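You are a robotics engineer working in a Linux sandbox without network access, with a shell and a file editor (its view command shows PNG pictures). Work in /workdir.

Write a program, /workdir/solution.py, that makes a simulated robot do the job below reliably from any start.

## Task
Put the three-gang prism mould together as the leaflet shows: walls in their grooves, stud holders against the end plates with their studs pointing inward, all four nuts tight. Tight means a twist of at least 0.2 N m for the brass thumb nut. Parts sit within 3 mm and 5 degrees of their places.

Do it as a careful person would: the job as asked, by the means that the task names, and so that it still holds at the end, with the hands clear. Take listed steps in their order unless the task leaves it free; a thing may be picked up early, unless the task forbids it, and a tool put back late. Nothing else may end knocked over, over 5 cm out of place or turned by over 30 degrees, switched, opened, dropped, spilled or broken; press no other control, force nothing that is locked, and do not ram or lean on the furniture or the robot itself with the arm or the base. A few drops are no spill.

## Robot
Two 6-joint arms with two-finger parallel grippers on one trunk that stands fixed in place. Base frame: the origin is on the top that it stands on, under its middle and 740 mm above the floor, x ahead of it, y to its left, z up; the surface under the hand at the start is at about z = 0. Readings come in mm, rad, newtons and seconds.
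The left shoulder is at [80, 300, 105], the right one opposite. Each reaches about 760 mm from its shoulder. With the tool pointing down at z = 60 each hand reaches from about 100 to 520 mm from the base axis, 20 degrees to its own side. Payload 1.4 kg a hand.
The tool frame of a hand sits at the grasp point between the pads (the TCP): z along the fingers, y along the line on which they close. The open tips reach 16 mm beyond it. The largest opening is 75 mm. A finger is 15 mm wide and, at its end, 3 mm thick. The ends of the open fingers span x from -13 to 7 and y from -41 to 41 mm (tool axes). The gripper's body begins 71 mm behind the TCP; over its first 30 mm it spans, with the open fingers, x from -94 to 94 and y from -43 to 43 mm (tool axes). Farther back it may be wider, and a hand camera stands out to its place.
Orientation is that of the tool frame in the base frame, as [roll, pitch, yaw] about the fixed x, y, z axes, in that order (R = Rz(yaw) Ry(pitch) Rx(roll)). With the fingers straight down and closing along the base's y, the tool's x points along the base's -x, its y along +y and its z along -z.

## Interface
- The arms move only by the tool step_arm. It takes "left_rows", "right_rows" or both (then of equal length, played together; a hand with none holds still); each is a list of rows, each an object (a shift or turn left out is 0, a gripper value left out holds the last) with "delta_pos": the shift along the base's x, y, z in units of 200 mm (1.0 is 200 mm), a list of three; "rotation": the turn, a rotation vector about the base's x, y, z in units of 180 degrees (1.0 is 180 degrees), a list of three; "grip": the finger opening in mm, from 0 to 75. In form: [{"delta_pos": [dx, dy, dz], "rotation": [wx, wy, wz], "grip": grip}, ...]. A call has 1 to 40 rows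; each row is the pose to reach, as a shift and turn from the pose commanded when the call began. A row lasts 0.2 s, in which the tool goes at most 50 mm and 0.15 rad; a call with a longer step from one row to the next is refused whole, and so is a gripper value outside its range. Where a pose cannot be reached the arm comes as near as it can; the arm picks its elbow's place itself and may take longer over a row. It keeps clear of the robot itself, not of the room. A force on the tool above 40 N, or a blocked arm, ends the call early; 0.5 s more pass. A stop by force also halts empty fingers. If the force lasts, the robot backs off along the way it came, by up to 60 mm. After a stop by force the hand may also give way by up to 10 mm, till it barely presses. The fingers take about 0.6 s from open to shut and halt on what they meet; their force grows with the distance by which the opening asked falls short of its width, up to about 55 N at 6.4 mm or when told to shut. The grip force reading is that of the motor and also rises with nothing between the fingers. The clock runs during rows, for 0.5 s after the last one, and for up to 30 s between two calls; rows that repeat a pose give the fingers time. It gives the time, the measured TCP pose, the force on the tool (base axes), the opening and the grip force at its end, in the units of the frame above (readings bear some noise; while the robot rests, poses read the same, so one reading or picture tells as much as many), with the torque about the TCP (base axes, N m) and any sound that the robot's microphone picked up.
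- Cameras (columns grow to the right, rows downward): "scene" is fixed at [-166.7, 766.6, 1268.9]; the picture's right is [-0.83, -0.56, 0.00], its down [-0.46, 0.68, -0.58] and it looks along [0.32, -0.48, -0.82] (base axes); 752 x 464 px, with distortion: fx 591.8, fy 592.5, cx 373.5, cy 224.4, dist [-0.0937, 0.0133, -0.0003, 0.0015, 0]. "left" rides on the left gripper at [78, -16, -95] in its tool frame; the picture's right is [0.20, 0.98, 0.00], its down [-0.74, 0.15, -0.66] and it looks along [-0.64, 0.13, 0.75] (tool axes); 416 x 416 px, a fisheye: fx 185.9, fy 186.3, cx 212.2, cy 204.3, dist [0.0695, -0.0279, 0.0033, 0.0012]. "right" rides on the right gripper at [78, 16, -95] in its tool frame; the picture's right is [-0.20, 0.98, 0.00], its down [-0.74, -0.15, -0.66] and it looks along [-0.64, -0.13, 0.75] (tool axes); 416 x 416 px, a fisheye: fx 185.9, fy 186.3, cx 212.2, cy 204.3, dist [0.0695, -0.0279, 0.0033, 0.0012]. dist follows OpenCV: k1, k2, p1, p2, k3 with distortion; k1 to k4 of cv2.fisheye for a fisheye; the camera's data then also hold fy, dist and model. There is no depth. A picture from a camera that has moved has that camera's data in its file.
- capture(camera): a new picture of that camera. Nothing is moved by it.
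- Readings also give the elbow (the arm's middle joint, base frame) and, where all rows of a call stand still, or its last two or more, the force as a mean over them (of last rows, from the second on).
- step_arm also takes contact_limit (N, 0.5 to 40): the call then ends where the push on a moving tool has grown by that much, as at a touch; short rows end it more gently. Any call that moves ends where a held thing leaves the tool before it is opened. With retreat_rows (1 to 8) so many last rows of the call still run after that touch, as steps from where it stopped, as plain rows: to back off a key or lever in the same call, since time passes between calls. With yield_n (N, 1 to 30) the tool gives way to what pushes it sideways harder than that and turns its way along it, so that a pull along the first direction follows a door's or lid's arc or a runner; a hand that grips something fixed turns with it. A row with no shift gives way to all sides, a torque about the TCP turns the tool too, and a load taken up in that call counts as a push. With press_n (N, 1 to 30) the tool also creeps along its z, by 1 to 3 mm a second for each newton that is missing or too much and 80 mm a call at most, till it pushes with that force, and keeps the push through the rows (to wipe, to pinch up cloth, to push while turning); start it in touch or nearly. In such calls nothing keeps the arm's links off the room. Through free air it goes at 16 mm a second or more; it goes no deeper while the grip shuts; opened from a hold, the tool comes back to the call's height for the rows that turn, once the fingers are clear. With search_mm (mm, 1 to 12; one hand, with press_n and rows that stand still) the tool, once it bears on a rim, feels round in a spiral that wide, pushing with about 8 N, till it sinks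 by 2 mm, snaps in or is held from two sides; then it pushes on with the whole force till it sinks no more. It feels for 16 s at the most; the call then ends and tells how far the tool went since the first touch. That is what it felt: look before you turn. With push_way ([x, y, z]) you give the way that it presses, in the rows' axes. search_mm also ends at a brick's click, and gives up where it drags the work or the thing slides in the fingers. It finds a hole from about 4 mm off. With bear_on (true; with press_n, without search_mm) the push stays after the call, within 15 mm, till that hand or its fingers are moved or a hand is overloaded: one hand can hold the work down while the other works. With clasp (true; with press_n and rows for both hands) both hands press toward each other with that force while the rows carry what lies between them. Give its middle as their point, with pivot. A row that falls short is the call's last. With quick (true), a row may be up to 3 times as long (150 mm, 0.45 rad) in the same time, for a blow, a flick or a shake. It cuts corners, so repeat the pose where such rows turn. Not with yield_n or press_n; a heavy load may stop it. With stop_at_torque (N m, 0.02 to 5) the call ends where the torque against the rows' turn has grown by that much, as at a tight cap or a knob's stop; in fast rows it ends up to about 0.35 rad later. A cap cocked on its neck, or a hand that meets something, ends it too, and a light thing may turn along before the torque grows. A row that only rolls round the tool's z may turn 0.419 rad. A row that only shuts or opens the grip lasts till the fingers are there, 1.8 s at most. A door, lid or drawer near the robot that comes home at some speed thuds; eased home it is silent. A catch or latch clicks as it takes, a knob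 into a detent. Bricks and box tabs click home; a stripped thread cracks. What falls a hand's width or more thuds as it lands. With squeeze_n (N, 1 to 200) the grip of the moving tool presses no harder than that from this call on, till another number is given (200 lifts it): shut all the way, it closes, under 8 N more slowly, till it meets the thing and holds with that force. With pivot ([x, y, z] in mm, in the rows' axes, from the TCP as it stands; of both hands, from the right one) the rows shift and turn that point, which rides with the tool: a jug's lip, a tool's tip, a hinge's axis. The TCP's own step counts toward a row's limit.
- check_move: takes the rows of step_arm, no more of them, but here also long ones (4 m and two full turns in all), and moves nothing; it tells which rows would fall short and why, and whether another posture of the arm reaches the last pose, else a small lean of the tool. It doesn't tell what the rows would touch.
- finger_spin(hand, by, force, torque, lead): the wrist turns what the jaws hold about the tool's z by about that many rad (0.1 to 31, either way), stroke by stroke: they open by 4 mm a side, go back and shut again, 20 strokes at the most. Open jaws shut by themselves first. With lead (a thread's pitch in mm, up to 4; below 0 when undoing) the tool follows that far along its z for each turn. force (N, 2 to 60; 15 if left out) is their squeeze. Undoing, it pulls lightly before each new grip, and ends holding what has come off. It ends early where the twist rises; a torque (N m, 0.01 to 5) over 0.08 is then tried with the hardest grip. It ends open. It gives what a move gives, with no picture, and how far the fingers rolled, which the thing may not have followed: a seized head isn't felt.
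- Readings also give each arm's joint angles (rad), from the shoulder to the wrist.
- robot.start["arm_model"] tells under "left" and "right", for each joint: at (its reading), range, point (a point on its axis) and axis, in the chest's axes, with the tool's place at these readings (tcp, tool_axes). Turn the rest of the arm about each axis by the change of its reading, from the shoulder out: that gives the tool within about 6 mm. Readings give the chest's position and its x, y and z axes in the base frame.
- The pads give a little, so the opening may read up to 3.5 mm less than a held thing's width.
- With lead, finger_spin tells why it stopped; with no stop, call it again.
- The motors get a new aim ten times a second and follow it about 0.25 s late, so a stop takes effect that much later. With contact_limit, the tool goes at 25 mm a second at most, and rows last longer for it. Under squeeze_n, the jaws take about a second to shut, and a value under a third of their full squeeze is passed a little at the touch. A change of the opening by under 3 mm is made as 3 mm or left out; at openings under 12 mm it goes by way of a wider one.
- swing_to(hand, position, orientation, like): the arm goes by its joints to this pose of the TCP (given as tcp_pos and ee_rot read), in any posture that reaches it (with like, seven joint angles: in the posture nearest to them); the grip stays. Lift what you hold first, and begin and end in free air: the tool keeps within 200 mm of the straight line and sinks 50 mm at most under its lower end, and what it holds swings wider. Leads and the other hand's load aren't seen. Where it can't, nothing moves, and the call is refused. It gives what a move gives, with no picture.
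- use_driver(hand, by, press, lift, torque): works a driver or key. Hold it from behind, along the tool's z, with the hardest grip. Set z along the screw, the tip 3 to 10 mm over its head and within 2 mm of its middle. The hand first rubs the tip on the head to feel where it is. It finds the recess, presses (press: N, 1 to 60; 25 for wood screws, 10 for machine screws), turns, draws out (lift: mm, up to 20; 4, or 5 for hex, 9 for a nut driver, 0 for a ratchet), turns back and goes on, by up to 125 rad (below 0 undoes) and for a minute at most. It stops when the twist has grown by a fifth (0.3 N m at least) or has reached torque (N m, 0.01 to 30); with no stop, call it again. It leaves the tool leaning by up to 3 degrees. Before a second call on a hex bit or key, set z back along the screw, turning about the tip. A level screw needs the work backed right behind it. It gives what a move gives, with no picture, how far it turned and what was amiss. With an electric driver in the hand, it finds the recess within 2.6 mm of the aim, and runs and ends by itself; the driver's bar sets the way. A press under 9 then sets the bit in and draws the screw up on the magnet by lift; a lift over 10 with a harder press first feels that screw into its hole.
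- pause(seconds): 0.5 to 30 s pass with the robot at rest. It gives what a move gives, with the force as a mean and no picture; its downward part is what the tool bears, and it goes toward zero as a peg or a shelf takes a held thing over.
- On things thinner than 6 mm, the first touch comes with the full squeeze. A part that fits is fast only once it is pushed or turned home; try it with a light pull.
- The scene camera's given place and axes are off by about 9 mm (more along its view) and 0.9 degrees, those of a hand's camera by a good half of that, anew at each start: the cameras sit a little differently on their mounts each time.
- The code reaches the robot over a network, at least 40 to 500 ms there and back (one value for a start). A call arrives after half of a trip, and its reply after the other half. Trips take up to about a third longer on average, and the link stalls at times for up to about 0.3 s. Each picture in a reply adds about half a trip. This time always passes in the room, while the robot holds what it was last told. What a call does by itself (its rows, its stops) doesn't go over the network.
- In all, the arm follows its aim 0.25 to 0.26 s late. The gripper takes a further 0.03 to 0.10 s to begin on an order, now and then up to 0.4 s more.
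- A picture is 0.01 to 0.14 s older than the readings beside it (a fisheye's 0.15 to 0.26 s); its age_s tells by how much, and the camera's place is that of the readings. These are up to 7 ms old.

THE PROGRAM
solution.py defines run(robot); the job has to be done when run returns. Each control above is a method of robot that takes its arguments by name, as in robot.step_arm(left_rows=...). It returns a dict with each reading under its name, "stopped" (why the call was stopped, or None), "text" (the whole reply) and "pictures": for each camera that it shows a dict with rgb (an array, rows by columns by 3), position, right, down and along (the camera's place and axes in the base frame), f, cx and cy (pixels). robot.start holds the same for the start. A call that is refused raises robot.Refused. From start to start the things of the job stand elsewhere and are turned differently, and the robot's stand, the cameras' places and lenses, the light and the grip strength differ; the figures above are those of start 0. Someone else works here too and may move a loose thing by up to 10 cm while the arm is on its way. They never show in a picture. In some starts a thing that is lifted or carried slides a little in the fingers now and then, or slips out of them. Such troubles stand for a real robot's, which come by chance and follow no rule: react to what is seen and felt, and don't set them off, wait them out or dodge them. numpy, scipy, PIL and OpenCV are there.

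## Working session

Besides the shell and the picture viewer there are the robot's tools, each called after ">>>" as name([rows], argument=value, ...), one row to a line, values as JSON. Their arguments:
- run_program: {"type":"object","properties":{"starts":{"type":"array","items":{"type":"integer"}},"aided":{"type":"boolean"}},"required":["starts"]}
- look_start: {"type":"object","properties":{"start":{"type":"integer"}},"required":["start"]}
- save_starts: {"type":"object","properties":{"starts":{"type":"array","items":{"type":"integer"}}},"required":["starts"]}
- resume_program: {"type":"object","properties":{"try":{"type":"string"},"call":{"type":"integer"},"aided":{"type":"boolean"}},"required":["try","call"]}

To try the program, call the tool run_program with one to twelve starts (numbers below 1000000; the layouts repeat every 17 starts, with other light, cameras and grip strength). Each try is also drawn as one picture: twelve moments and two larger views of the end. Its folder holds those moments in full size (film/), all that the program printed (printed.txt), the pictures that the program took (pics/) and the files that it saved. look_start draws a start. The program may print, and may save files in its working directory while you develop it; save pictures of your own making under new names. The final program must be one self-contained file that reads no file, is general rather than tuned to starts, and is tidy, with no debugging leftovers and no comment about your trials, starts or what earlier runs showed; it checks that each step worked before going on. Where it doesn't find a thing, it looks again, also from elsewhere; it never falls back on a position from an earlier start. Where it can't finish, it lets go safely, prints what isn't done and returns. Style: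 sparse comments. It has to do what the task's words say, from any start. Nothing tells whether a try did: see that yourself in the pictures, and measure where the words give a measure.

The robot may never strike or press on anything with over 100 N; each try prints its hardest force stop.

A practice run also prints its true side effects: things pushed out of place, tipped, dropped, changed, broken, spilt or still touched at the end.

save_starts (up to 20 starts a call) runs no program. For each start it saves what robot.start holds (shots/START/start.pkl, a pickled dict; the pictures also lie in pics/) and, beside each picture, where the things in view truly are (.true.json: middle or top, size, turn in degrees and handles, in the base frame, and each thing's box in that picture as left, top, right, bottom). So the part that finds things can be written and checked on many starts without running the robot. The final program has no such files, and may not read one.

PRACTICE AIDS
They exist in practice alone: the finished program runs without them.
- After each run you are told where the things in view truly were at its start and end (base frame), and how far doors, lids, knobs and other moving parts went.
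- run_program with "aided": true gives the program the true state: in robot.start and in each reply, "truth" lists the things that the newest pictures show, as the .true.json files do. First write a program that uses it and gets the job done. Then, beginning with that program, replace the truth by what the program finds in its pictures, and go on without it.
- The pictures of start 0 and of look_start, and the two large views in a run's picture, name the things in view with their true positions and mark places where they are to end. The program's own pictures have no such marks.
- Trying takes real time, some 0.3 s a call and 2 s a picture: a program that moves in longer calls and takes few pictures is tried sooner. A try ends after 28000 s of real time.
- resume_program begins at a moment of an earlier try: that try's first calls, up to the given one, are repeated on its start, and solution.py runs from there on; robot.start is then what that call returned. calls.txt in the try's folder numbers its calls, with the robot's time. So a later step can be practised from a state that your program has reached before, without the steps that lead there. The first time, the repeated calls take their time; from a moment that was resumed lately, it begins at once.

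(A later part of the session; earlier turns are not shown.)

View /workdir/tmp/ends.png

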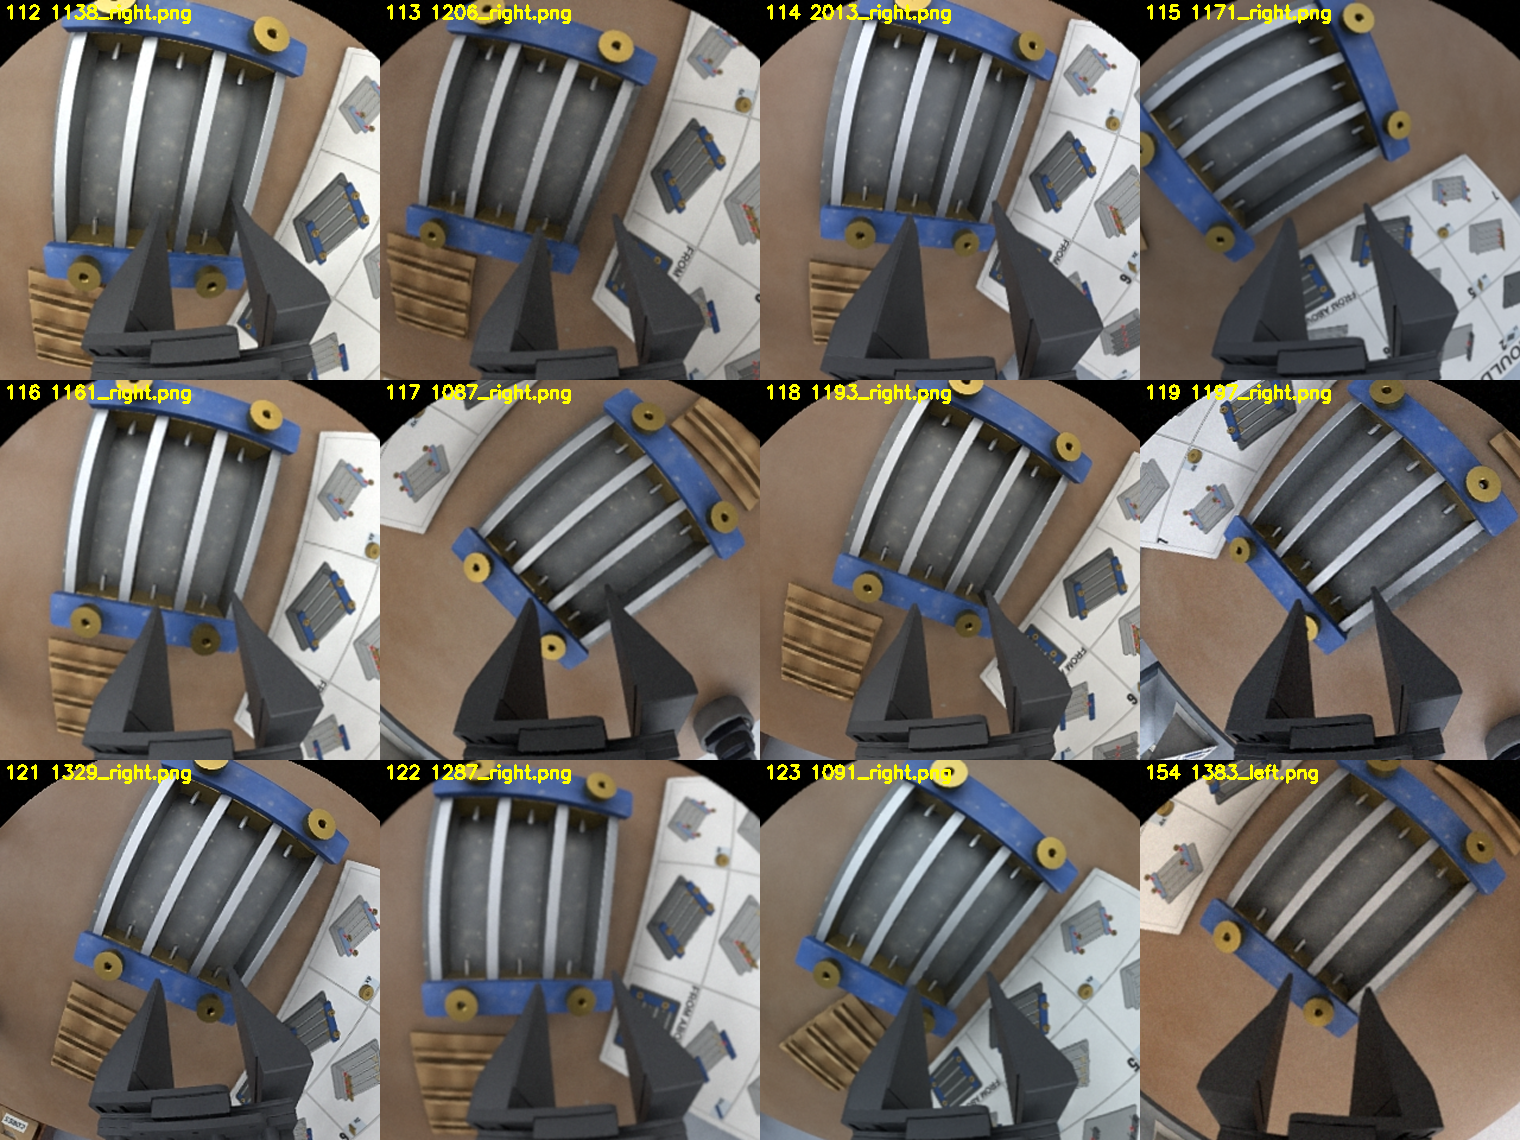

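View /workdir/tmp/shut.png

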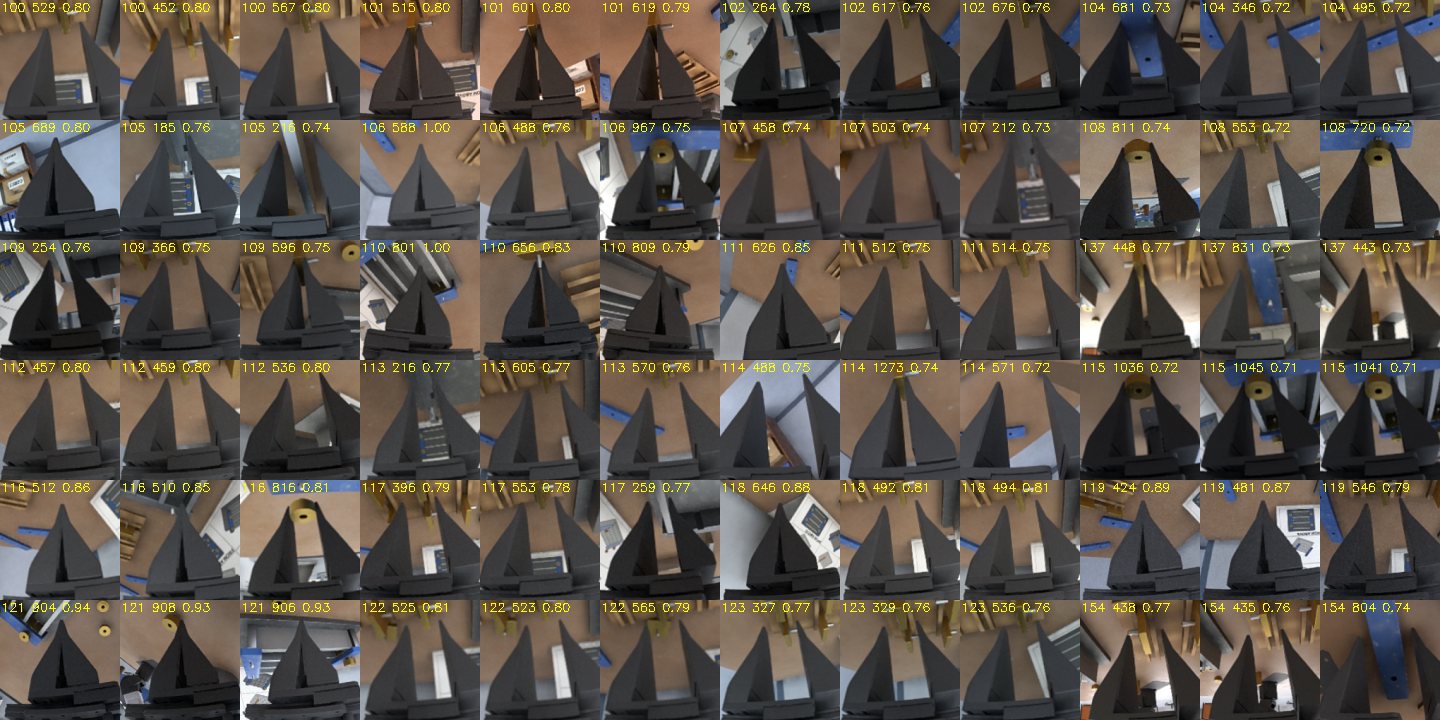

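```bash
cd /workdir; python3 - <<'E'
import cv2, numpy as np, glob, os, json
d = 'runs/057_start114'
fs = sorted(glob.glob(d + '/pics/*.png'), key=lambda f: int(os.path.basename(f).split('_')[0]))
fs = [f for f in fs if 330 <= int(os.path.basename(f).split('_')[0]) <= 1520]
print(len(fs))
fs = fs[::4]
tiles = []
for f in fs:
    im = cv2.resize(cv2.imread(f)[30:290, 75:335], (140, 140), interpolation=cv2.INTER_AREA)
    cv2.putText(im, os.path.basename(f)[:-4], (2, 11), 0, 0.4, (0, 255, 255), 1); tiles.append(im)
tiles += [np.zeros((140, 140, 3), np.uint8)] * (-len(tiles) % 12)
cv2.imwrite('tmp/cs.png', np.vstack([np.hstack(tiles[i:i + 12]) for i in range(0, len(tiles), 12)]))
E
```

```text
358
```

View /workdir/tmp/cs.png

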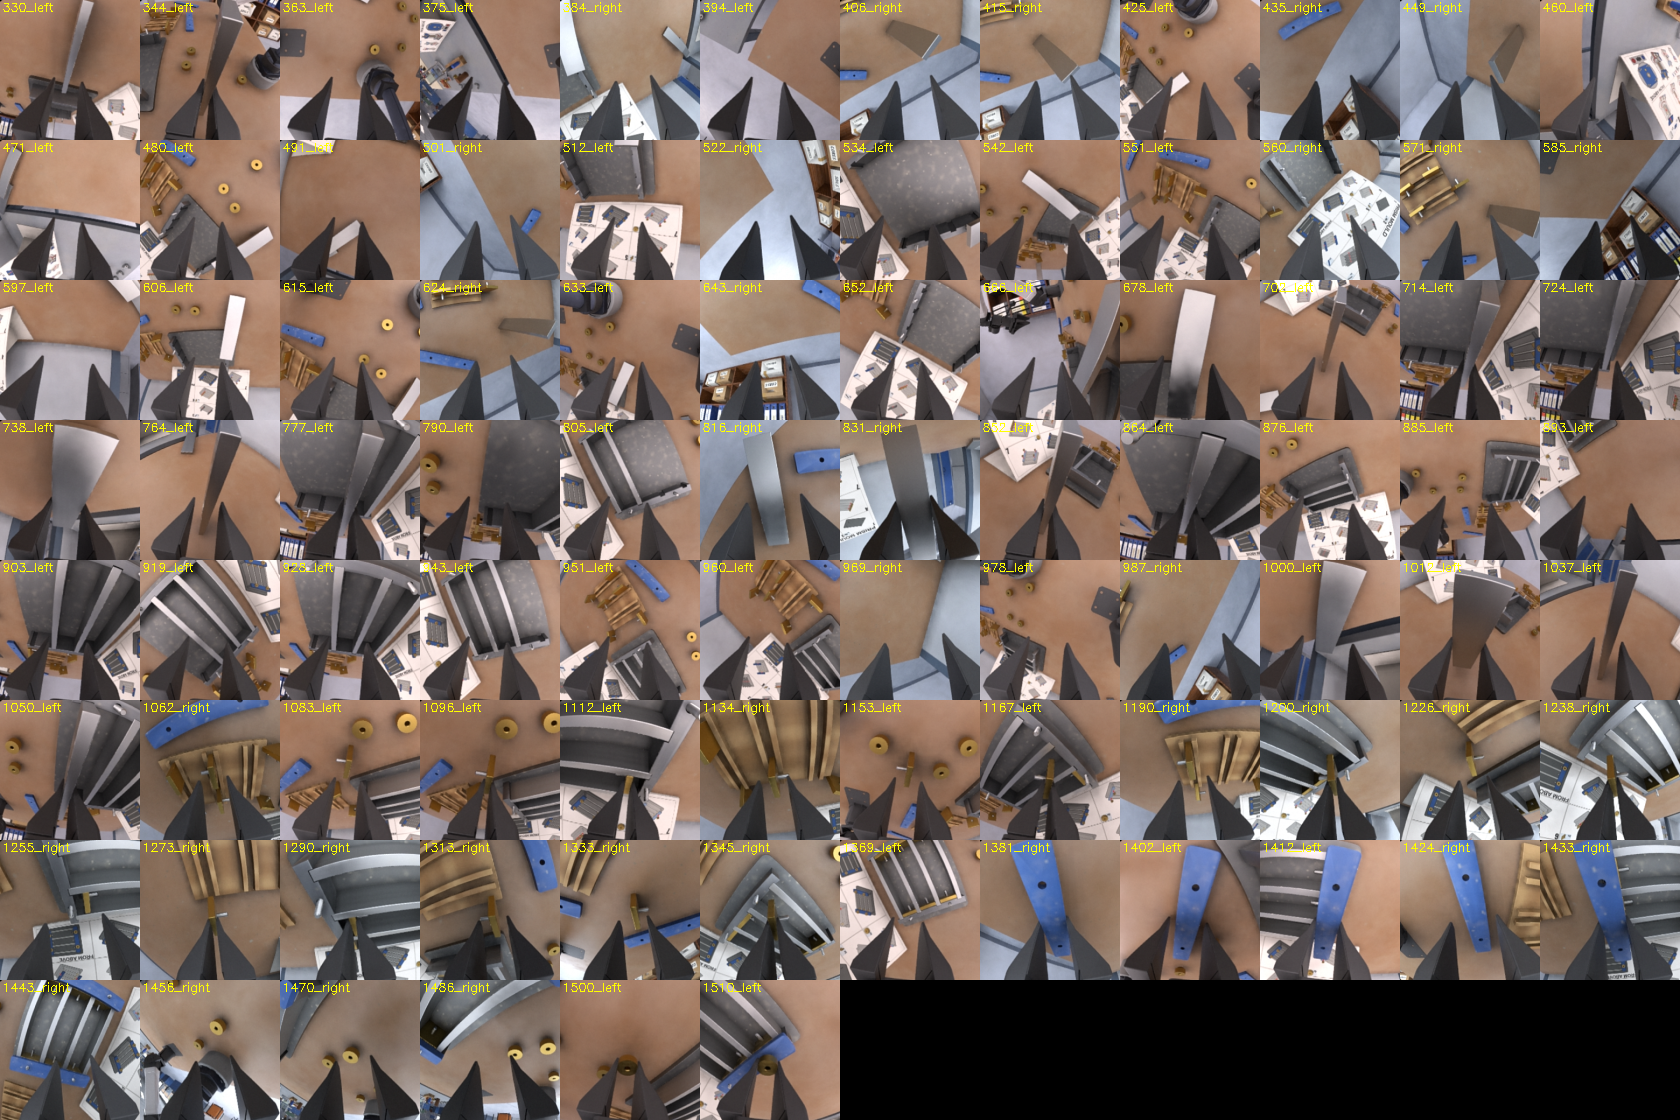

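```bash
cd /workdir; python3 - <<'E'
import cv2, numpy as np, glob, os, json
d = 'runs/057_start114'
fs = sorted(glob.glob(d + '/pics/*.png'), key=lambda f: int(os.path.basename(f).split('_')[0]))
fs = [f for f in fs if 195 <= int(os.path.basename(f).split('_')[0]) <= 362]
print(len(fs))
tiles = []
for f in fs:
    im = cv2.resize(cv2.imread(f)[10:330, 50:370], (165, 165), interpolation=cv2.INTER_AREA)
    cv2.putText(im, os.path.basename(f)[:-4], (2, 11), 0, 0.4, (0, 255, 255), 1); tiles.append(im)
tiles += [np.zeros((165, 165, 3), np.uint8)] * (-len(tiles) % 10)
cv2.imwrite('tmp/cs.png', np.vstack([np.hstack(tiles[i:i + 10]) for i in range(0, len(tiles), 10)]))
fs = sorted(glob.glob(d + '/film/*.png')); print(fs)
cv2.imwrite('tmp/cs2.png', np.vstack([np.hstack([cv2.resize(cv2.imread(f), (480, 300)) for f in fs[i:i + 3]]) for i in (2, 5)]))
E
```

```text
34
['runs/057_start114/film/00_0s.png', 'runs/057_start114/film/01_80s.png', 'runs/057_start114/film/02_180s.png', 'runs/057_start114/film/03_385s.png', 'runs/057_start114/film/04_762s.png', 'runs/057_start114/film/05_1076s.png', 'runs/057_start114/film/06_1487s.png', 'runs/057_start114/film/07_2045s.png', 'runs/057_start114/film/08_2806s.png', 'runs/057_start114/film/09_3280s.png', 'runs/057_start114/film/10_3828s.png', 'runs/057_start114/film/11_4394s.png']
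```

View /workdir/tmp/cs.png

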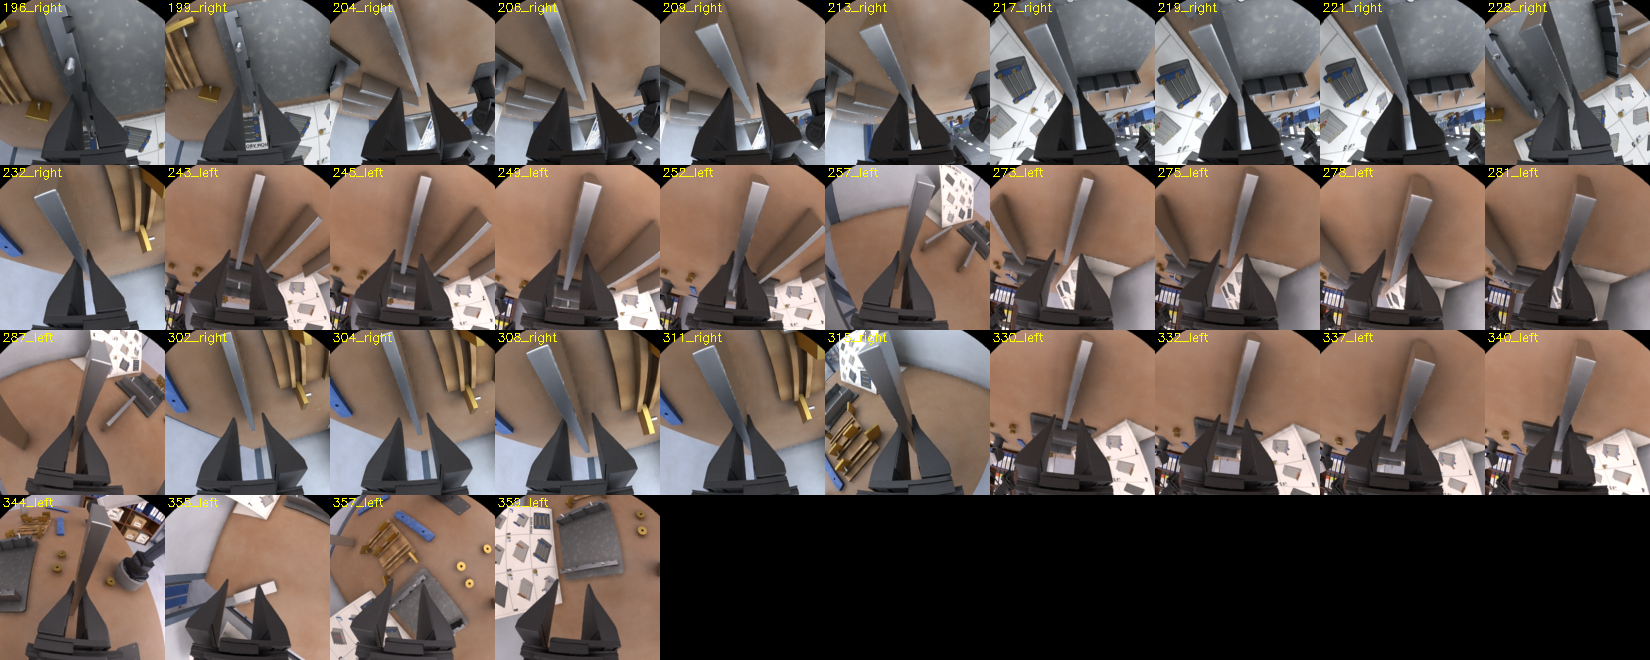

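View /workdir/tmp/cs2.png

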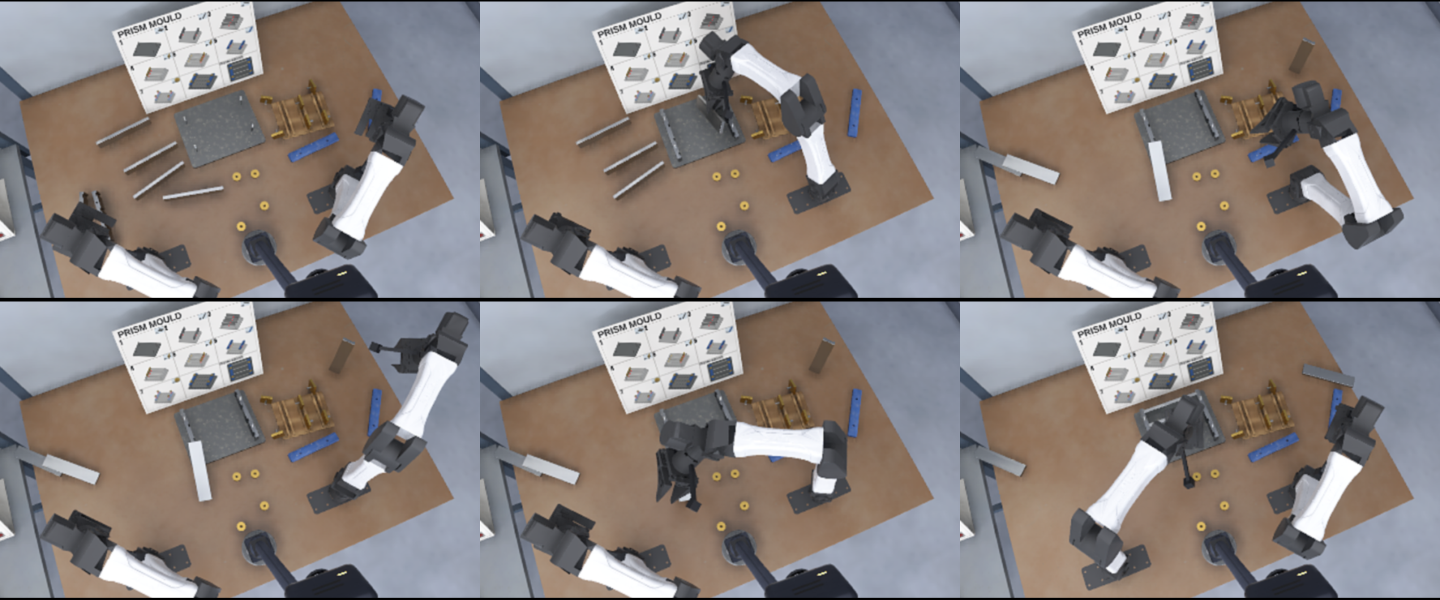

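```bash
cd /workdir; ls; wc -l solution.py src/*.py; cmp solution.py tmp/built.py && echo same; grep -n "STAGES" src/*.py
```

```text
dev
pics
runs
shots
solution.py
src
start0
tmp
  2670 solution.py
   169 src/a_geometry.py
   182 src/b_shapes.py
   297 src/c_view.py
   178 src/cc_hunt.py
   219 src/d_arm.py
   203 src/e_plan.py
   230 src/f_bench.py
   374 src/fa_survey.py
   449 src/g_handle.py
   423 src/h_job.py
  5394 total
same
src/e_plan.py:74:STAGES = dict({kind: [[laid(kind, 90 * Y)]] for kind in ("end", "wall", "bar")}, holder=[[ON_BACK, ON_STUD]],
src/g_handle.py:390:        for stage, rests in zip([[np.eye(4)]] + STAGES[kind], STAGES[kind]):
src/h_job.py:317:        rests, grasp = np.concatenate([[np.eye(4)], *STAGES[arm.part.kind]]), inv(arm.held)
```

```bash
cd /workdir; cat src/g_handle.py
```

```text
# ---------------------------------------------------------------- taking hold and letting go

def way_out(kind, pose, tool, clear=0):
    """The shift that takes the fingertips well over a part, or back from one that stands on end."""
    if on_end(kind, pose):
        return -BACK * tool[:3, 2]
    tips = apply(tool, [(x, 0, z) for x, _, z in FINGER_OUTLINE])[:, 2].min()
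    return Z * (apply(pose, corners_of(kind))[:, 2].max() - tips + 11 + clear)


def gripped(kind, held):
    """The pose near this one in which the part lies square between the pads."""
    middle, R = apply(held, middle_of(kind)), held[:3, :3]
    face = R[:, np.argmax(np.abs(R[1]))]
    face = unit(Y - R[:, 2] * R[1, 2]) if kind == "nut" else face * np.sign(face[1])
    return frame(middle * (1, 0, 1), rot(np.cross(face, Y)) @ R) @ frame(-middle_of(kind))


class Handler(Survey):
    def reach(self, arm, T, speed=80.0, tries=3, within=0.8):
        """Brings the tool straight to a nearby pose, making up for friction."""
        goal = arm.posture(T)
        lever = np.linalg.norm(arm.chain.jacobian(goal)[:3], axis=0) + 90
        for _ in range(tries):
            miss = goal - arm.q
            way, drag = np.sign(miss), arm.drag(goal)
            off = np.abs(miss) * lever > within / 2
            if np.abs(miss * lever).max() < within:
                break
            if np.abs(miss * lever).max() > 12:
                path = arm.solve(np.array([blend(arm.pose(), T, t) for t in (0.25, 0.5, 0.75, 1)]))[0]
                arm.glide(arm.aim_for(path) + 0.9 * drag * way * off, speed, rest=1)
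            else:
                lag = (arm.aim - arm.aim_for(arm.q)) * way
                arm.play([arm.aim + off * (miss + way * np.where(lag > 0.6 * drag, 0, 0.9 * drag - lag))] * 2)
        log("  reach", gap(arm.pose(), T) / (1, 1, 1, DEG, DEG, DEG))  # dbg

    def lift(self, arm, rise, speed=80.0):
        self.reach(arm, arm.pose(self.raised(arm, arm.q, arm.pose()[2, 3] + rise)), speed, tries=1)

    def sunk(self, part):
        """Whether a loose part lies between the walls of the mould, which hide it from a hand that is over it."""
        middle = apply(inv(self.base.pose) @ part.pose, middle_of(part.kind))
        loose = part.kind in ("holder", "nut") and part.seat is None and all(part is not arm.part for arm in self.arms)
        return loose and bool((np.abs(middle) < (STUD_X, GROOVES[-1], PLATE + HEIGHT)).all())

    def sight(self, arm, part, view, last, spread):
        """A resting part's pose as this arm sees it."""
        if self.sunk(part):
            on_plate = inv(self.base.pose) @ part.pose
            return self.sight_mould(arm, view, last @ inv(on_plate)) @ on_plate
        for widen in (1, 3):
            fit = Fit([view], [(part.shape, last)], widen * spread, apply(last, middle_of(part.kind)), self.scenery(part), seek=4)
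            show("sight " + part.kind, view, fit)  # dbg
            log("sight", part.kind, fit.nudge[:3], fit.nudge[3:] / DEG, fit.support, fit.seen)  # dbg
            if fit.support > 0.6 and fit.seen > 15 and abs((fit.moved(last) - part.pose)[2, 3]) < 12:
                return fit.moved(last)
        self.lose(part)
        raise Trouble("the %s is not where it was" % KINDS[part.kind].name)

    def take_hold(self, arm, part, grasp, width, spare=8):
        """Closes the fingers on a part and gives its pose in the tool's frame, unless a close look at it calls for another plan."""
        planned, least, sunk = part.pose, width + spare, self.sunk(part)
        over = way_out(part.kind, planned, planned @ grasp, 20 * sunk)
        room = lambda: room_for(hand_balls(arm.name, least), (part.pose @ grasp)[None], self.obstacles(part), False)[0]
        arm.grip(min(least + 2 * np.clip(room() - 3, 0, 8), 75))
        self.travel(arm, arm.hover(shifted(planned @ grasp, over), 12))
        view = self.look(arm)
        if not sunk and not self.review(view, apply(planned, middle_of(part.kind)), part):
            return None
        if room() < 0.5 or arm.solve(part.pose @ grasp)[1] < 0.02:
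            return None
        if arm.opening > least + 3 + 2 * max(room() - 3, 0):
            arm.grip(least + 2 * max(room() - 3, 0))
        lean = np.r_[0, 0, 0, part.pose[:3, 0] * 3 * DEG * (part.kind == "holder")]
        seen = self.sight(arm, part, view, part.pose, joined(prior((3, 3, 3.5), (0.6, 0.6, 2)), lean[:, None]))
        self.reach(arm, shifted(seen @ grasp, over), tries=1)
        seen = self.sight(arm, part, self.look(arm), seen, prior(2, (0.4, 0.4, 1)))
        for _ in range(2):
            self.reach(arm, seen @ grasp, within=1.5)
            seen = self.sight(arm, part, self.look(arm), seen, prior(1.8, (0.4, 0.4, 0.8)))
            log("before closing", gap(arm.pose(), seen @ grasp)[:3])  # dbg
            short = np.linalg.norm(gap(arm.pose(), seen @ grasp)[:3])
            if short < 3:
                break
        if short > 12:
            arm.keep_out.append((np.array([[(-12, -40, -12), (12, 40, 12)]], float), seen @ grasp))
            raise Trouble("the %s hand does not get to the %s" % (arm.name, KINDS[part.kind].name))
        held = inv(arm.pose()) @ seen
        arm.grip(0)
        log("closed", arm.width, arm.reply[arm.name + "_grasp_force"])  # dbg
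        if not -3 < arm.width - width < 1.5 + (spare - 8) / 4:
            arm.grip(max(arm.width, width) + 8)
            self.lose(part)
            raise Trouble("the fingers missed the %s" % KINDS[part.kind].name)
        part.handled = True
        return held

    def pick(self, arm, part, grasp, width):
        held = self.take_hold(arm, part, grasp, width)
        if held is not None:
            rise = 48 if self.sunk(part) else 25
            arm.take(part, gripped(part.kind, held))
            self.lift(arm, rise, 50)
            self.sight_held(arm, self.look(arm))

    def tow(self, arm, part, tool, spare, grasp, goal):
        """Grips a part from this pose of the tool, which may swing it round, and drags it over the table to the goal."""
        width = KINDS[part.kind].widths[0]
        if self.take_hold(arm, part, inv(part.pose) @ tool, width, spare) is not None:
            start, end = arm.pose(), shifted(goal @ grasp, 3 * Z)
            part.pose = goal
            arm.follow([blend(start, end, t) for t in np.linspace(0, 1, 20)], 50)
            self.reach(arm, goal @ grasp, tries=2)
            log("TOWED", gap(arm.pose(), goal @ grasp) / (1, 1, 1, DEG, DEG, DEG), arm.force, arm.width)  # dbg
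            arm.grip(width + 14)
            self.lift(arm, way_out(part.kind, goal, arm.pose(), 5)[2])

    def sight_held(self, arm, view):
        """Finds how the part lies in the fingers, in which it may have slid."""
        part, tool = arm.part, arm.pose()
        if arm.width < 3:
            raise Trouble("the %s has left the fingers" % KINDS[part.kind].name)
        R, start = np.kron(np.eye(2), tool[:3, :3]), tool @ arm.taken
        others = [(p.shape, p.pose) for p in self.mould() if p is not self.base]
        fit = Fit([view], [(part.shape, start)], R @ prior((2, 1, 2), (0.6, 1, 0.6)), tool[:3, 3], others)
        if fit.support < 0.75:
            wide = Fit([view], [(part.shape, start)], R @ prior((6, 1, 6), (0.6, 7, 0.6)), tool[:3, 3], others, seek=6)
            log("held wide", (R.T @ wide.nudge) / (1, 1, 1, DEG, DEG, DEG), wide.support, wide.merit, fit.merit)  # dbg
            if wide.merit > fit.merit + 0.1 and wide.support > 0.6:
                fit = wide
                arm.take(part, inv(tool) @ wide.moved(start))
        log("held", (R.T @ fit.nudge) / (1, 1, 1, DEG, DEG, DEG), fit.support, fit.seen, "at", arm.held[:3, 3])  # dbg
        show("held " + part.kind, view, fit)  # dbg
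        if fit.support > 0.45:
            arm.held = inv(tool) @ fit.moved(start)
        part.pose = tool @ arm.held
        return fit.support > 0.45

    def sight_mould(self, arm, view, last=None, slack=1.0, without=None, proof=0.8):
        """The base plate's pose as this arm sees it; the mould is noted anew if it has been moved."""
        tool, start = arm.pose(), self.base.pose if last is None else last
        mould = [p for p in self.mould() if p is not without]
        others = self.scenery(*mould)

        def fitted(base, spread, seek):
            fit = Fit([view], [(p.shape, base @ inv(self.base.pose) @ p.pose) for p in mould], spread, tool[:3, 3], others, seek=seek)
            log("mould", fit.nudge[:3], fit.nudge[3:] / DEG, fit.support, fit.seen)  # dbg
            show("mould", view, fit)  # dbg
            return fit.support * (fit.seen > 30), fit.moved(base)

        moved = lambda T: np.linalg.norm(gap(self.base.pose, T)[:2]) > 11 or abs(gap(self.base.pose, T)[5]) > 3.5 * DEG
        loose = lambda base: joined(2 * ARM_SLACK, about(prior((8, 8, 0), (0, 0, 3)), base[:3, 3], tool[:3, 3]))
        support, seen = fitted(start, slack * ARM_SLACK, 3)
        if support < 0.6:
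            support, seen = max((support, seen), fitted(start, loose(start), 8), key=lambda entry: entry[0])
        if support < 0.5 or support < proof + 0.2 and moved(seen):
            near = view.open - blot(view, view.open.copy(), start[None, :3, 3], 110)
            for _, T in Hunt(view, "base", lambda _: 0, self.rng).run(view.open if not near.any() else near, count=5000)[:4]:
                T = T @ frame(turn=Z * np.pi * (T[:3, 0] @ start[:3, 0] < 0))
                support, seen = max((support, seen), fitted(T, loose(T), 5), key=lambda entry: entry[0])
        if support < (proof if moved(seen) else 0.5):
            raise Trouble("the mould is not to be made out")
        if moved(seen):
            log("MOULD MOVED", gap(self.base.pose, seen))  # dbg
            self.base.pose = flat_pose(seen[0, 3], seen[1, 3], 0, yaw_of(seen))
            for part in self.mould()[1:]:
                part.pose = self.base.pose @ part.seat
        return seen

    def offset(self, arm, seat, base=None, slack=1.0):
        """The base plate as the arm sees it, and how far the held part is from a seat on it."""
        view = self.look(arm)
        if not self.sight_held(arm, view) and base is None:
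            raise Trouble("the %s is not to be made out in the fingers" % KINDS[arm.part.kind].name)
        if base is None:
            arm.take(arm.part, arm.held)
        base = self.sight_mould(arm, view, base, slack)
        d = gap(seat, inv(base) @ arm.pose() @ arm.held)
        log("OFFSET", d[:3], d[3:] / DEG, arm.force)  # dbg
        return base, d

    def come_over(self, arm, seat, start):
        """Carries the held part to a pose over its seat, and gives the base plate as the arm sees it there."""
        for _ in range(3):
            self.travel(arm, arm.hover(shifted(self.base.pose @ start @ inv(arm.held), -6 * Z), 6), 150)
            base, d = self.offset(arm, start)
            if np.linalg.norm(d[:2]) < 12 and np.abs(d[3:]).max() < 4 * DEG:
                break
        tool = seat[None] @ inv(arm.held)
        room = room_for(hand_balls(arm.name, arm.width), self.base.pose @ tool, self.obstacles(arm.part))[0]
        if room < -1.5 or arm.solve(base @ tool)[1][0] < 0:
            raise Blocked("the %s cannot be set in as it is held" % KINDS[arm.part.kind].name)
        return base

    def line_up(self, arm, seat, height):
        """Brings the held part just over the mouth of its seat, each time from the same side of every joint's friction."""
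        base = self.come_over(arm, seat, shifted(seat, Z * (height + 18)))
        J = arm.chain.jacobian(arm.q)
        side = np.array([1, np.sign(J[2, 1]), np.sign(J[2, 2]), -np.sign(J[2, 2]) * np.sign(J[3:, 2] @ J[3:, 3]),
                         -np.sign(J[:2, 0] @ J[:2, 4]), -np.sign(J[5, 0] * J[5, 5])])
        lag = -side * arm.drag(arm.q)
        for attempt in range(5):
            goal = arm.posture(base @ shifted(seat, Z * (height + (3.5 if attempt else 10))) @ inv(arm.held))
            stroke = side * (2 * arm.drag(goal) + 0.013)
            arm.play([arm.aim_for(goal) + lag + stroke * t for t in (1, 1, 0.6, 0.3, 0.1, 0, 0)])
            base, d = self.offset(arm, seat, base, 0.5)
            if d[2] > height + 1.5 or not attempt:
                lag = np.clip(arm.aim - arm.aim_for(arm.q), -0.08, 0.08)
            aside = np.linalg.norm(d[:2]) + 80 * abs(d[5]) * (arm.part.kind != "nut")
            if aside < 1.2 and d[2] < height + 7 and np.abs(d[3:5]).max() < 0.012:
                break
        return base, d

    def dip(self, arm, seat):
        """Dips the held holder edgewise into its bay and turns it square, which centres it between the walls."""
        stage = lambda angle, z: seat @ frame((0, 9 * abs(angle), z), Z * angle)
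        angles = np.array([55, -55, 45, -45, 35, -35]) * DEG
        tools = np.array([self.base.pose @ stage(angle, 30) for angle in angles]) @ inv(arm.held)
        costs = hold_costs(arm, tools, self.obstacles(arm.part), 30, arm.width) - 5 * np.abs(angles)
        if costs.min() == np.inf:
            raise Blocked("there is no room to turn a stud holder over its bay")
        angle = angles[np.argmin(costs)]
        base = self.come_over(arm, seat, stage(angle, HEIGHT + 18))
        for _ in range(3):
            self.reach(arm, base @ stage(angle, HEIGHT + 5) @ inv(arm.held), tries=2)
            base, d = self.offset(arm, stage(angle, HEIGHT + 5), base, 0.5)
            if np.linalg.norm(d[:2]) < 2.5:
                break
        self.reach(arm, base @ stage(angle, HEIGHT - 11) @ inv(arm.held), 40, tries=2)
        arm.follow([base @ stage(a, HEIGHT - 11) @ inv(arm.held) for a in np.linspace(angle, 0, 8)], 100)
        log("DIP", angle / DEG, gap(seat, inv(base) @ arm.pose() @ arm.held) / (1, 1, 1, DEG, DEG, DEG), arm.force)  # dbg
        return base, np.r_[0, 0, HEIGHT - 11, 0, 0, 0]

    def wiggle(self, arm, radius=4.5, turns=3, grow=1.0):
        """Presses the held part lightly on what is under it while it goes round in a ring that grows or shrinks, and yaws to and fro."""
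        t = np.r_[np.zeros(3), np.linspace(0, 1, 11 * turns), 1]
        size = np.where(t % 1 > 0, 0.75 + grow * (t - 0.5) / 2, 0)
        phase = 2 * np.pi * turns * t
        d = size[:, None] * np.c_[radius * np.cos(phase), radius * np.sin(phase), np.zeros((len(t), 3)), 0.016 * np.sin(1.4 * phase)]
        arm.press([arm.chain.inverse(nudged(arm.chain.forward(arm.aim), row))[0] for row in d], 1.5)

    def insert(self, arm, seat):
        """Lowers the held part all the way into a seat; gives the base plate as the arm sees it, and the part's offset."""
        K, holder = KINDS[arm.part.kind], arm.part.kind == "holder"
        for _ in range(4):
            base, d = self.dip(arm, seat) if holder else self.line_up(arm, seat, K.depth)
            for _ in range(4):
                self.wiggle(arm, grow=-1.5 if holder else 1)
                before, (base, d) = min(d[2], K.depth), self.offset(arm, seat, base)
                log("RESULT", arm.part.kind, d[:3], d[3:] / DEG)  # dbg
                stalled, lean = d[2] > before - 2, np.abs(d[3:5]).max() / (2 if holder else 1)
                astray = np.linalg.norm(d[:2]) > (12 if holder else 4.5)
                if d[2] < (5.5 if stalled else 2.5) and lean < 2.5 * DEG and not astray:
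                    return base, d
                if stalled or astray or lean > 3.5 * DEG:
                    break
                self.reach(arm, base @ shifted(seat, Z * (d[2] + 2)) @ inv(arm.held), tries=1)
            self.lift(arm, K.depth + 18 - d[2], 50)
        raise Trouble("the %s does not go in" % K.name)

    def let_go(self, arm, pose, seat=None, spare=10, clear=5):
        part, held, away = arm.part, arm.held, way_out(arm.part.kind, arm.pose() @ arm.held, arm.pose(), clear)
        part.pose, part.seat = pose, seat
        arm.take(None, None)
        if on_end(part.kind, pose):
            log("on end", gap(pose, arm.pose() @ held) / (1, 1, 1, DEG, DEG, DEG))  # dbg
            self.reach(arm, shifted(pose, Z * (arm.pose() @ held - pose)[2, 3]) @ inv(held), tries=2)
            arm.grip(np.minimum(arm.width + np.array([-3, 0, 3, 10, 30]), 75))
            self.reach(arm, shifted(arm.pose(), away), 40, tries=1)
        else:
            arm.grip(arm.width + spare)
            self.lift(arm, away[2])

    def set_down(self, arm, pose):
        """Stands the held part at a place, unless a look shows that this is not free."""
        part = arm.part
        self.travel(arm, arm.hover(shifted(pose, 15 * Z) @ inv(arm.held), 7), 150)
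        view = self.look(arm)
        self.sight_held(arm, view)
        same = self.review(view, pose[:3, 3])
        if not same or room_for(part_balls(part.kind, 0), shifted(pose, Z)[None], self.obstacles(part), False)[0] < 0.5:
            raise Blocked("the place for the %s is not free" % KINDS[part.kind].name)
        self.reach(arm, shifted(pose, 6 * Z) @ inv(arm.held), tries=2)
        arm.press([arm.aim] * 9, 3)
        T = arm.pose() @ arm.held
        log("set down", gap(pose, T) / (1, 1, 1, DEG, DEG, DEG))  # dbg
        self.let_go(arm, nudged(pose, gap(pose, T) * (1, 1, 0, 0, 0, 1)))
        part.doubtful = part.kind == "nut" and (pose[2, 2] < 0.99 or self.setbacks > 0)

    # ------------------------------------------------------------ choosing arms and grasps

    def hold_table(self, part, pose, lift, spare, strain=5):
        """The twins of a pose of the part, and for each arm, twin and grasp what it costs to hold the part so."""
        K, poses = KINDS[part.kind], twins(part.kind, pose)
        tools, tall = poses[:, None] @ K.grasps, on_end(part.kind, pose)
        return poses, np.array([hold_costs(arm, tools, self.obstacles(part), lift, K.widths + spare, strain, tall) for arm in self.arms])

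    def holds(self, part, pose, lift, spare):
        """For each arm and grasp, the least cost of holding the part at this pose, varied after setbacks, and the twin to hold."""
        poses, costs = self.hold_table(part, pose, lift, spare)
        whim = self.setbacks * (self.rng.random() + self.rng.random((2, 1)) + self.rng.random(costs[:, 0].shape))
        return costs.min(1) + KINDS[part.kind].costs / 2 + whim, poses[costs.argmin(1)]

    def strokes(self, nut, pose):
        """For each arm and grasp, the longest clockwise turn of a nut at this pose, and the twin at which it starts."""
        for strain in (2.5, 0):
            poses, costs = self.hold_table(nut, pose, 20, 20, strain)
            free, spans = (costs < 1.2) & KINDS["nut"].seating, np.zeros(costs.shape)
            run = free
            for step in range(1, 19):
                run = run & np.roll(free, step, 1)
                spans += run * 10 * DEG
            if spans.max() > 1.3:
                break
        return spans.max(1), poses[(spans - 0.01 * np.minimum(costs, 9)).argmax(1)]

    def seat_holds(self, part, seat):
        K = KINDS[part.kind]
        if part.kind == "nut":
            spans, poses = self.strokes(part, self.base.pose @ seat)
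            return np.where(spans > 1, 3 / np.maximum(spans, 1), np.inf) + K.costs, poses
        costs, poses = self.holds(part, self.base.pose @ seat, K.depth + 14, 5)
        return np.where(K.seating, costs + 2 * K.costs, np.inf), poses

    def spots(self, part, rest):
        """Poses in which a part can be put down on the table or on the bare base plate."""
        poses = [flat_pose(x, y, 0, yaw * DEG) for x in range(110, 520, 30) for y in range(-480, 481, 30) for yaw in range(0, 360, 20)]
        if part.kind == "end":
            poses += [self.base.pose @ flat_pose(x, 0, PLATE, yaw * DEG) for x in (-30, 0, 30) for yaw in (70, 90, 110, 250, 270, 290)]
        poses, feet = np.array(poses), apply(rest, part_balls(part.kind, 0)[:, :3])
        feet = np.c_[feet, np.full(len(feet), 60 * on_end(part.kind, rest))][feet[:, 2] < 1][::3]
        poses = poses[self.on_bench(apply(poses, feet[:, :3]), 50).all(1)]
        room = np.concatenate([room_for(feet, chunk, self.obstacles(part, self.base), False) for chunk in np.array_split(poses, 20)])
        off_plate = room_for(feet, poses, [(self.base.shape.boxes, self.base.pose)], False)
        return poses[(room > 20) & ((off_plate > 20) | (poses[:, 2, 3] > 0))] @ rest

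    def best_spot(self, part, rest, *legs):
        """Where to put a part down so that it costs least to hold it in one way, as (cost, arm, grasp, opening), of each leg."""
        def costs(poses, obstacles):
            return [np.array([cost + hold_costs(arm, poses @ grasp, obstacles, 45, opening, tall=tall)
                              for cost, arm, grasp, opening in leg]) for leg in legs]

        spots, tall = self.spots(part, rest), on_end(part.kind, rest)
        reach = sum(c.min(0) for c in costs(spots, None))
        order = np.argsort(reach)[:np.isfinite(reach).sum()]
        for chosen in (order[:400:5], order[1::len(order) // 300 + 1]) if len(order) > 1 else ():
            tables = costs(spots[chosen], self.obstacles(part))
            total = sum(c.min(0) for c in tables) + self.setbacks * self.rng.random(len(chosen))
            best = np.argmin(total)
            if np.isfinite(total[best]):
                return total[best], spots[chosen[best]], np.argmin(tables[0][:, best])
        return np.inf, None, 0

    def relay(self, part, here, starts, rest, onward):
        """The best move of a part to a place from which it can be taken on in one of the onward ways."""
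        K, here = KINDS[part.kind], np.where(off_table(part.kind, rest), here, np.inf)
        ways = [(a, g) for a in (0, 1) for g in np.argsort(here[a])[:6] if np.isfinite(here[a, g])]
        if not ways or not onward:
            return (np.inf,)
        cost, spot, first = self.best_spot(part, rest, [(here[a, g], self.arms[a], K.grasps[g], K.widths[g] + 8) for a, g in ways], onward)
        return cost + 4, part, starts[ways[first]], *ways[first], spot, False

    def righting(self, kind, rest, stage):
        """The ways of holding a part that has been put down like this, in which it can be brought to the next stage."""
        K, lying = KINDS[kind], twins(kind, self.rested(kind, rest, 14))[::18] if kind == "nut" else twins(kind, rest)
        fit = np.flatnonzero(off_table(kind, lying[0]) & np.any([off_table(kind, goal) for goal in stage], 0))
        return [(K.costs[g] / 4, arm, inv(rest) @ twin @ K.grasps[g], K.widths[g] + 8)
                for arm, twin, g in product(self.arms, lying, fit[np.argsort(K.costs[fit])[:6]])]

    def plan(self, kind, seat):
        """The next move towards filling a seat: the part, the arm, the grasp's number, where it goes, and whether that is the seat."""
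        K, parts = KINDS[kind], [p for p in self.parts if p.kind == kind and p.seat is None]
        if not parts:
            return None
        there, goals = self.seat_holds(max(parts, key=self.sunk), seat)
        heres = [(part, *self.holds(part, part.pose, 45, 8)) for part in parts]
        heres = sorted([(part, here - 20 * self.sunk(part), starts) for part, here, starts in heres], key=lambda entry: entry[1].min())
        options = []
        for part, here, starts in heres:
            a, g = np.unravel_index(np.argmin(here + there), here.shape)
            options.append((here[a, g] + there[a, g], part, starts[a, g], a, g, goals[a, g], True))
        onward = [(there[a, g], self.arms[a], K.grasps[g], K.widths[g] + 8)
                  for a in (0, 1) for g in np.argsort(there[a])[:6] if there[a, g] < np.inf]
        for part, here, starts in heres[:3]:
            if min(option[0] for option in options) > here.min() + there.min() + 4:
                options.append(self.relay(part, here, starts, np.eye(4), onward))
        for stage, rests in zip([[np.eye(4)]] + STAGES[kind], STAGES[kind]):
            for rest in rests if min(option[0] for option in options) == np.inf else ():
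                options += [self.relay(part, here, starts, rest, self.righting(kind, rest, stage)) for part, here, starts in heres[:2]
                            if kind == "nut" or abs(part.pose[2] - rest[2]).max() > 0.3]
        best = min(options, key=lambda option: option[0])
        if best[0] == np.inf:
            return None
        _, part, part.pose, a, g, goal, final = best
        log("PLAN", kind, best[0], self.arms[a].name, part.pose[:3, 3], K.grasps[g][:3, 2], goal[:3, 3], final, np.array([o[0] for o in options]))  # dbg
        return part, self.arms[a], g, goal, final

    def tow_goal(self, arm, part, start, grasp):
        """The cost and pose of the best place for picking a part up that it can be dragged to straight from the start."""
        K, tool, obstacles = KINDS[part.kind], start @ grasp, self.obstacles(part)
        body, hand = part_balls(part.kind, 0), hand_balls(arm.name, K.widths[0])
        body = body[body[:, 2] == 0] + (0, 0, 5, 0)
        swing = room_for(body, np.array([blend(part.pose, start, t) for t in np.linspace(0, 1, 8)]), obstacles, False)
        rooms = lambda tools: np.array([room_for(body, tools @ inv(grasp), obstacles, False), room_for(hand, tools, obstacles, False)])
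        first = rooms(tool[None])
        if swing.min() < min(swing[0] - 1, 6) or first[1, 0] < 5:
            return np.inf, None
        moves = np.c_[self.rng.uniform(-260, 260, (2500, 2)), np.zeros((2500, 3)), self.rng.normal(0, 0.5, 2500)]
        lengths = np.linalg.norm(moves[:, :2], axis=1)
        risks = lengths / 150 + np.abs(moves[:, 5]) + hold_costs(arm, np.array([nudged(tool, move) for move in moves]), None, 35, 0, 0)
        for t in np.linspace(1, 0.05, 20):
            alive, last = np.flatnonzero(risks < np.inf), t == 1
            if not len(alive):
                return np.inf, None
            tools = np.array([nudged(tool, t * move) for move in moves[alive]])
            room = rooms(tools)
            free = (room > np.minimum(first - 1 + t * lengths[alive] / 12, [[14], [20]])).all(0)
            free &= self.on_bench(apply(tools @ inv(grasp), body[:, :3]), 20 * last).all(1)
            risks[alive] += np.where(free, 3 / np.maximum(room, 1).min(0), np.inf)
            risks[alive[free]] += hold_costs(arm, tools[free], obstacles, 35 * last, K.widths[0] + 8 + 6 * last, 0)
        goals, risks = np.array([nudged(tool, move) for move in moves])[risks < np.inf] @ inv(grasp), risks[risks < np.inf]
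        some = np.flatnonzero(K.seating)[::3]
        plain = inv(start) @ twins(part.kind, start)[:, None] @ K.grasps[some]
        costs = np.min([hold_costs(other, goals[:, None, None] @ plain, None, 45, 0) + K.costs[some] / 2 for other in self.arms], (0, 2, 3))
        options = [(self.holds(part, goals[i], 45, 8)[0].min() + risks[i], goals[i]) for i in np.argsort(costs + risks)[:8]]
        log("tow goals", len(goals), np.isfinite(costs).sum(), first.T, np.sort(risks)[:3])  # dbg
        return min(options, key=lambda option: option[0], default=(np.inf, None))

    def plan_tow(self, kind):
        """A way to drag one of the parts that cannot be picked up where they lie."""
        options = []
        loose = [p for p in self.parts if p.kind == kind and kind in TOWS and p.seat is None]
        for part in [p for p in loose if p.pose[2, 3] < 1 and p.pose[2, 2] > 0.99]:
            for arm, skew in product(self.arms, range(-30, 31, 10)):
                (holds, costs), spare = TOWS[kind], 9 + abs(skew)
                starts = np.array([turned(part.pose, tool[:3, 3], Z * skew * DEG) for tool in part.pose @ holds])
                costs = costs / 8 + abs(skew) / 8 + hold_costs(arm, starts @ holds, self.obstacles(), 35, KINDS[kind].widths[0] + spare)
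                costs += self.setbacks * self.rng.random(len(costs))
                options += [(costs[g], arm, part, starts[g], holds[g], spare) for g in np.argsort(costs)[:3] if costs[g] < np.inf]
        plans = []
        for cost, arm, part, start, grasp, spare in sorted(options, key=lambda option: option[0])[:14]:
            onward, goal = self.tow_goal(arm, part, start, grasp) if len(plans) < 4 else (np.inf, None)
            if onward < np.inf:
                log("PLAN TOW", kind, cost, onward, arm.name, part.pose[:3, 3], grasp[:3, 3], grasp[:3, 2], spare, goal[:2, 3], yaw_of(goal) / DEG, yaw_of(part.pose) / DEG)  # dbg
                plans.append((cost + onward, (arm, part, start @ grasp, spare, grasp, goal)))
        return min(plans, key=lambda plan: plan[0])[1] if plans else None
```

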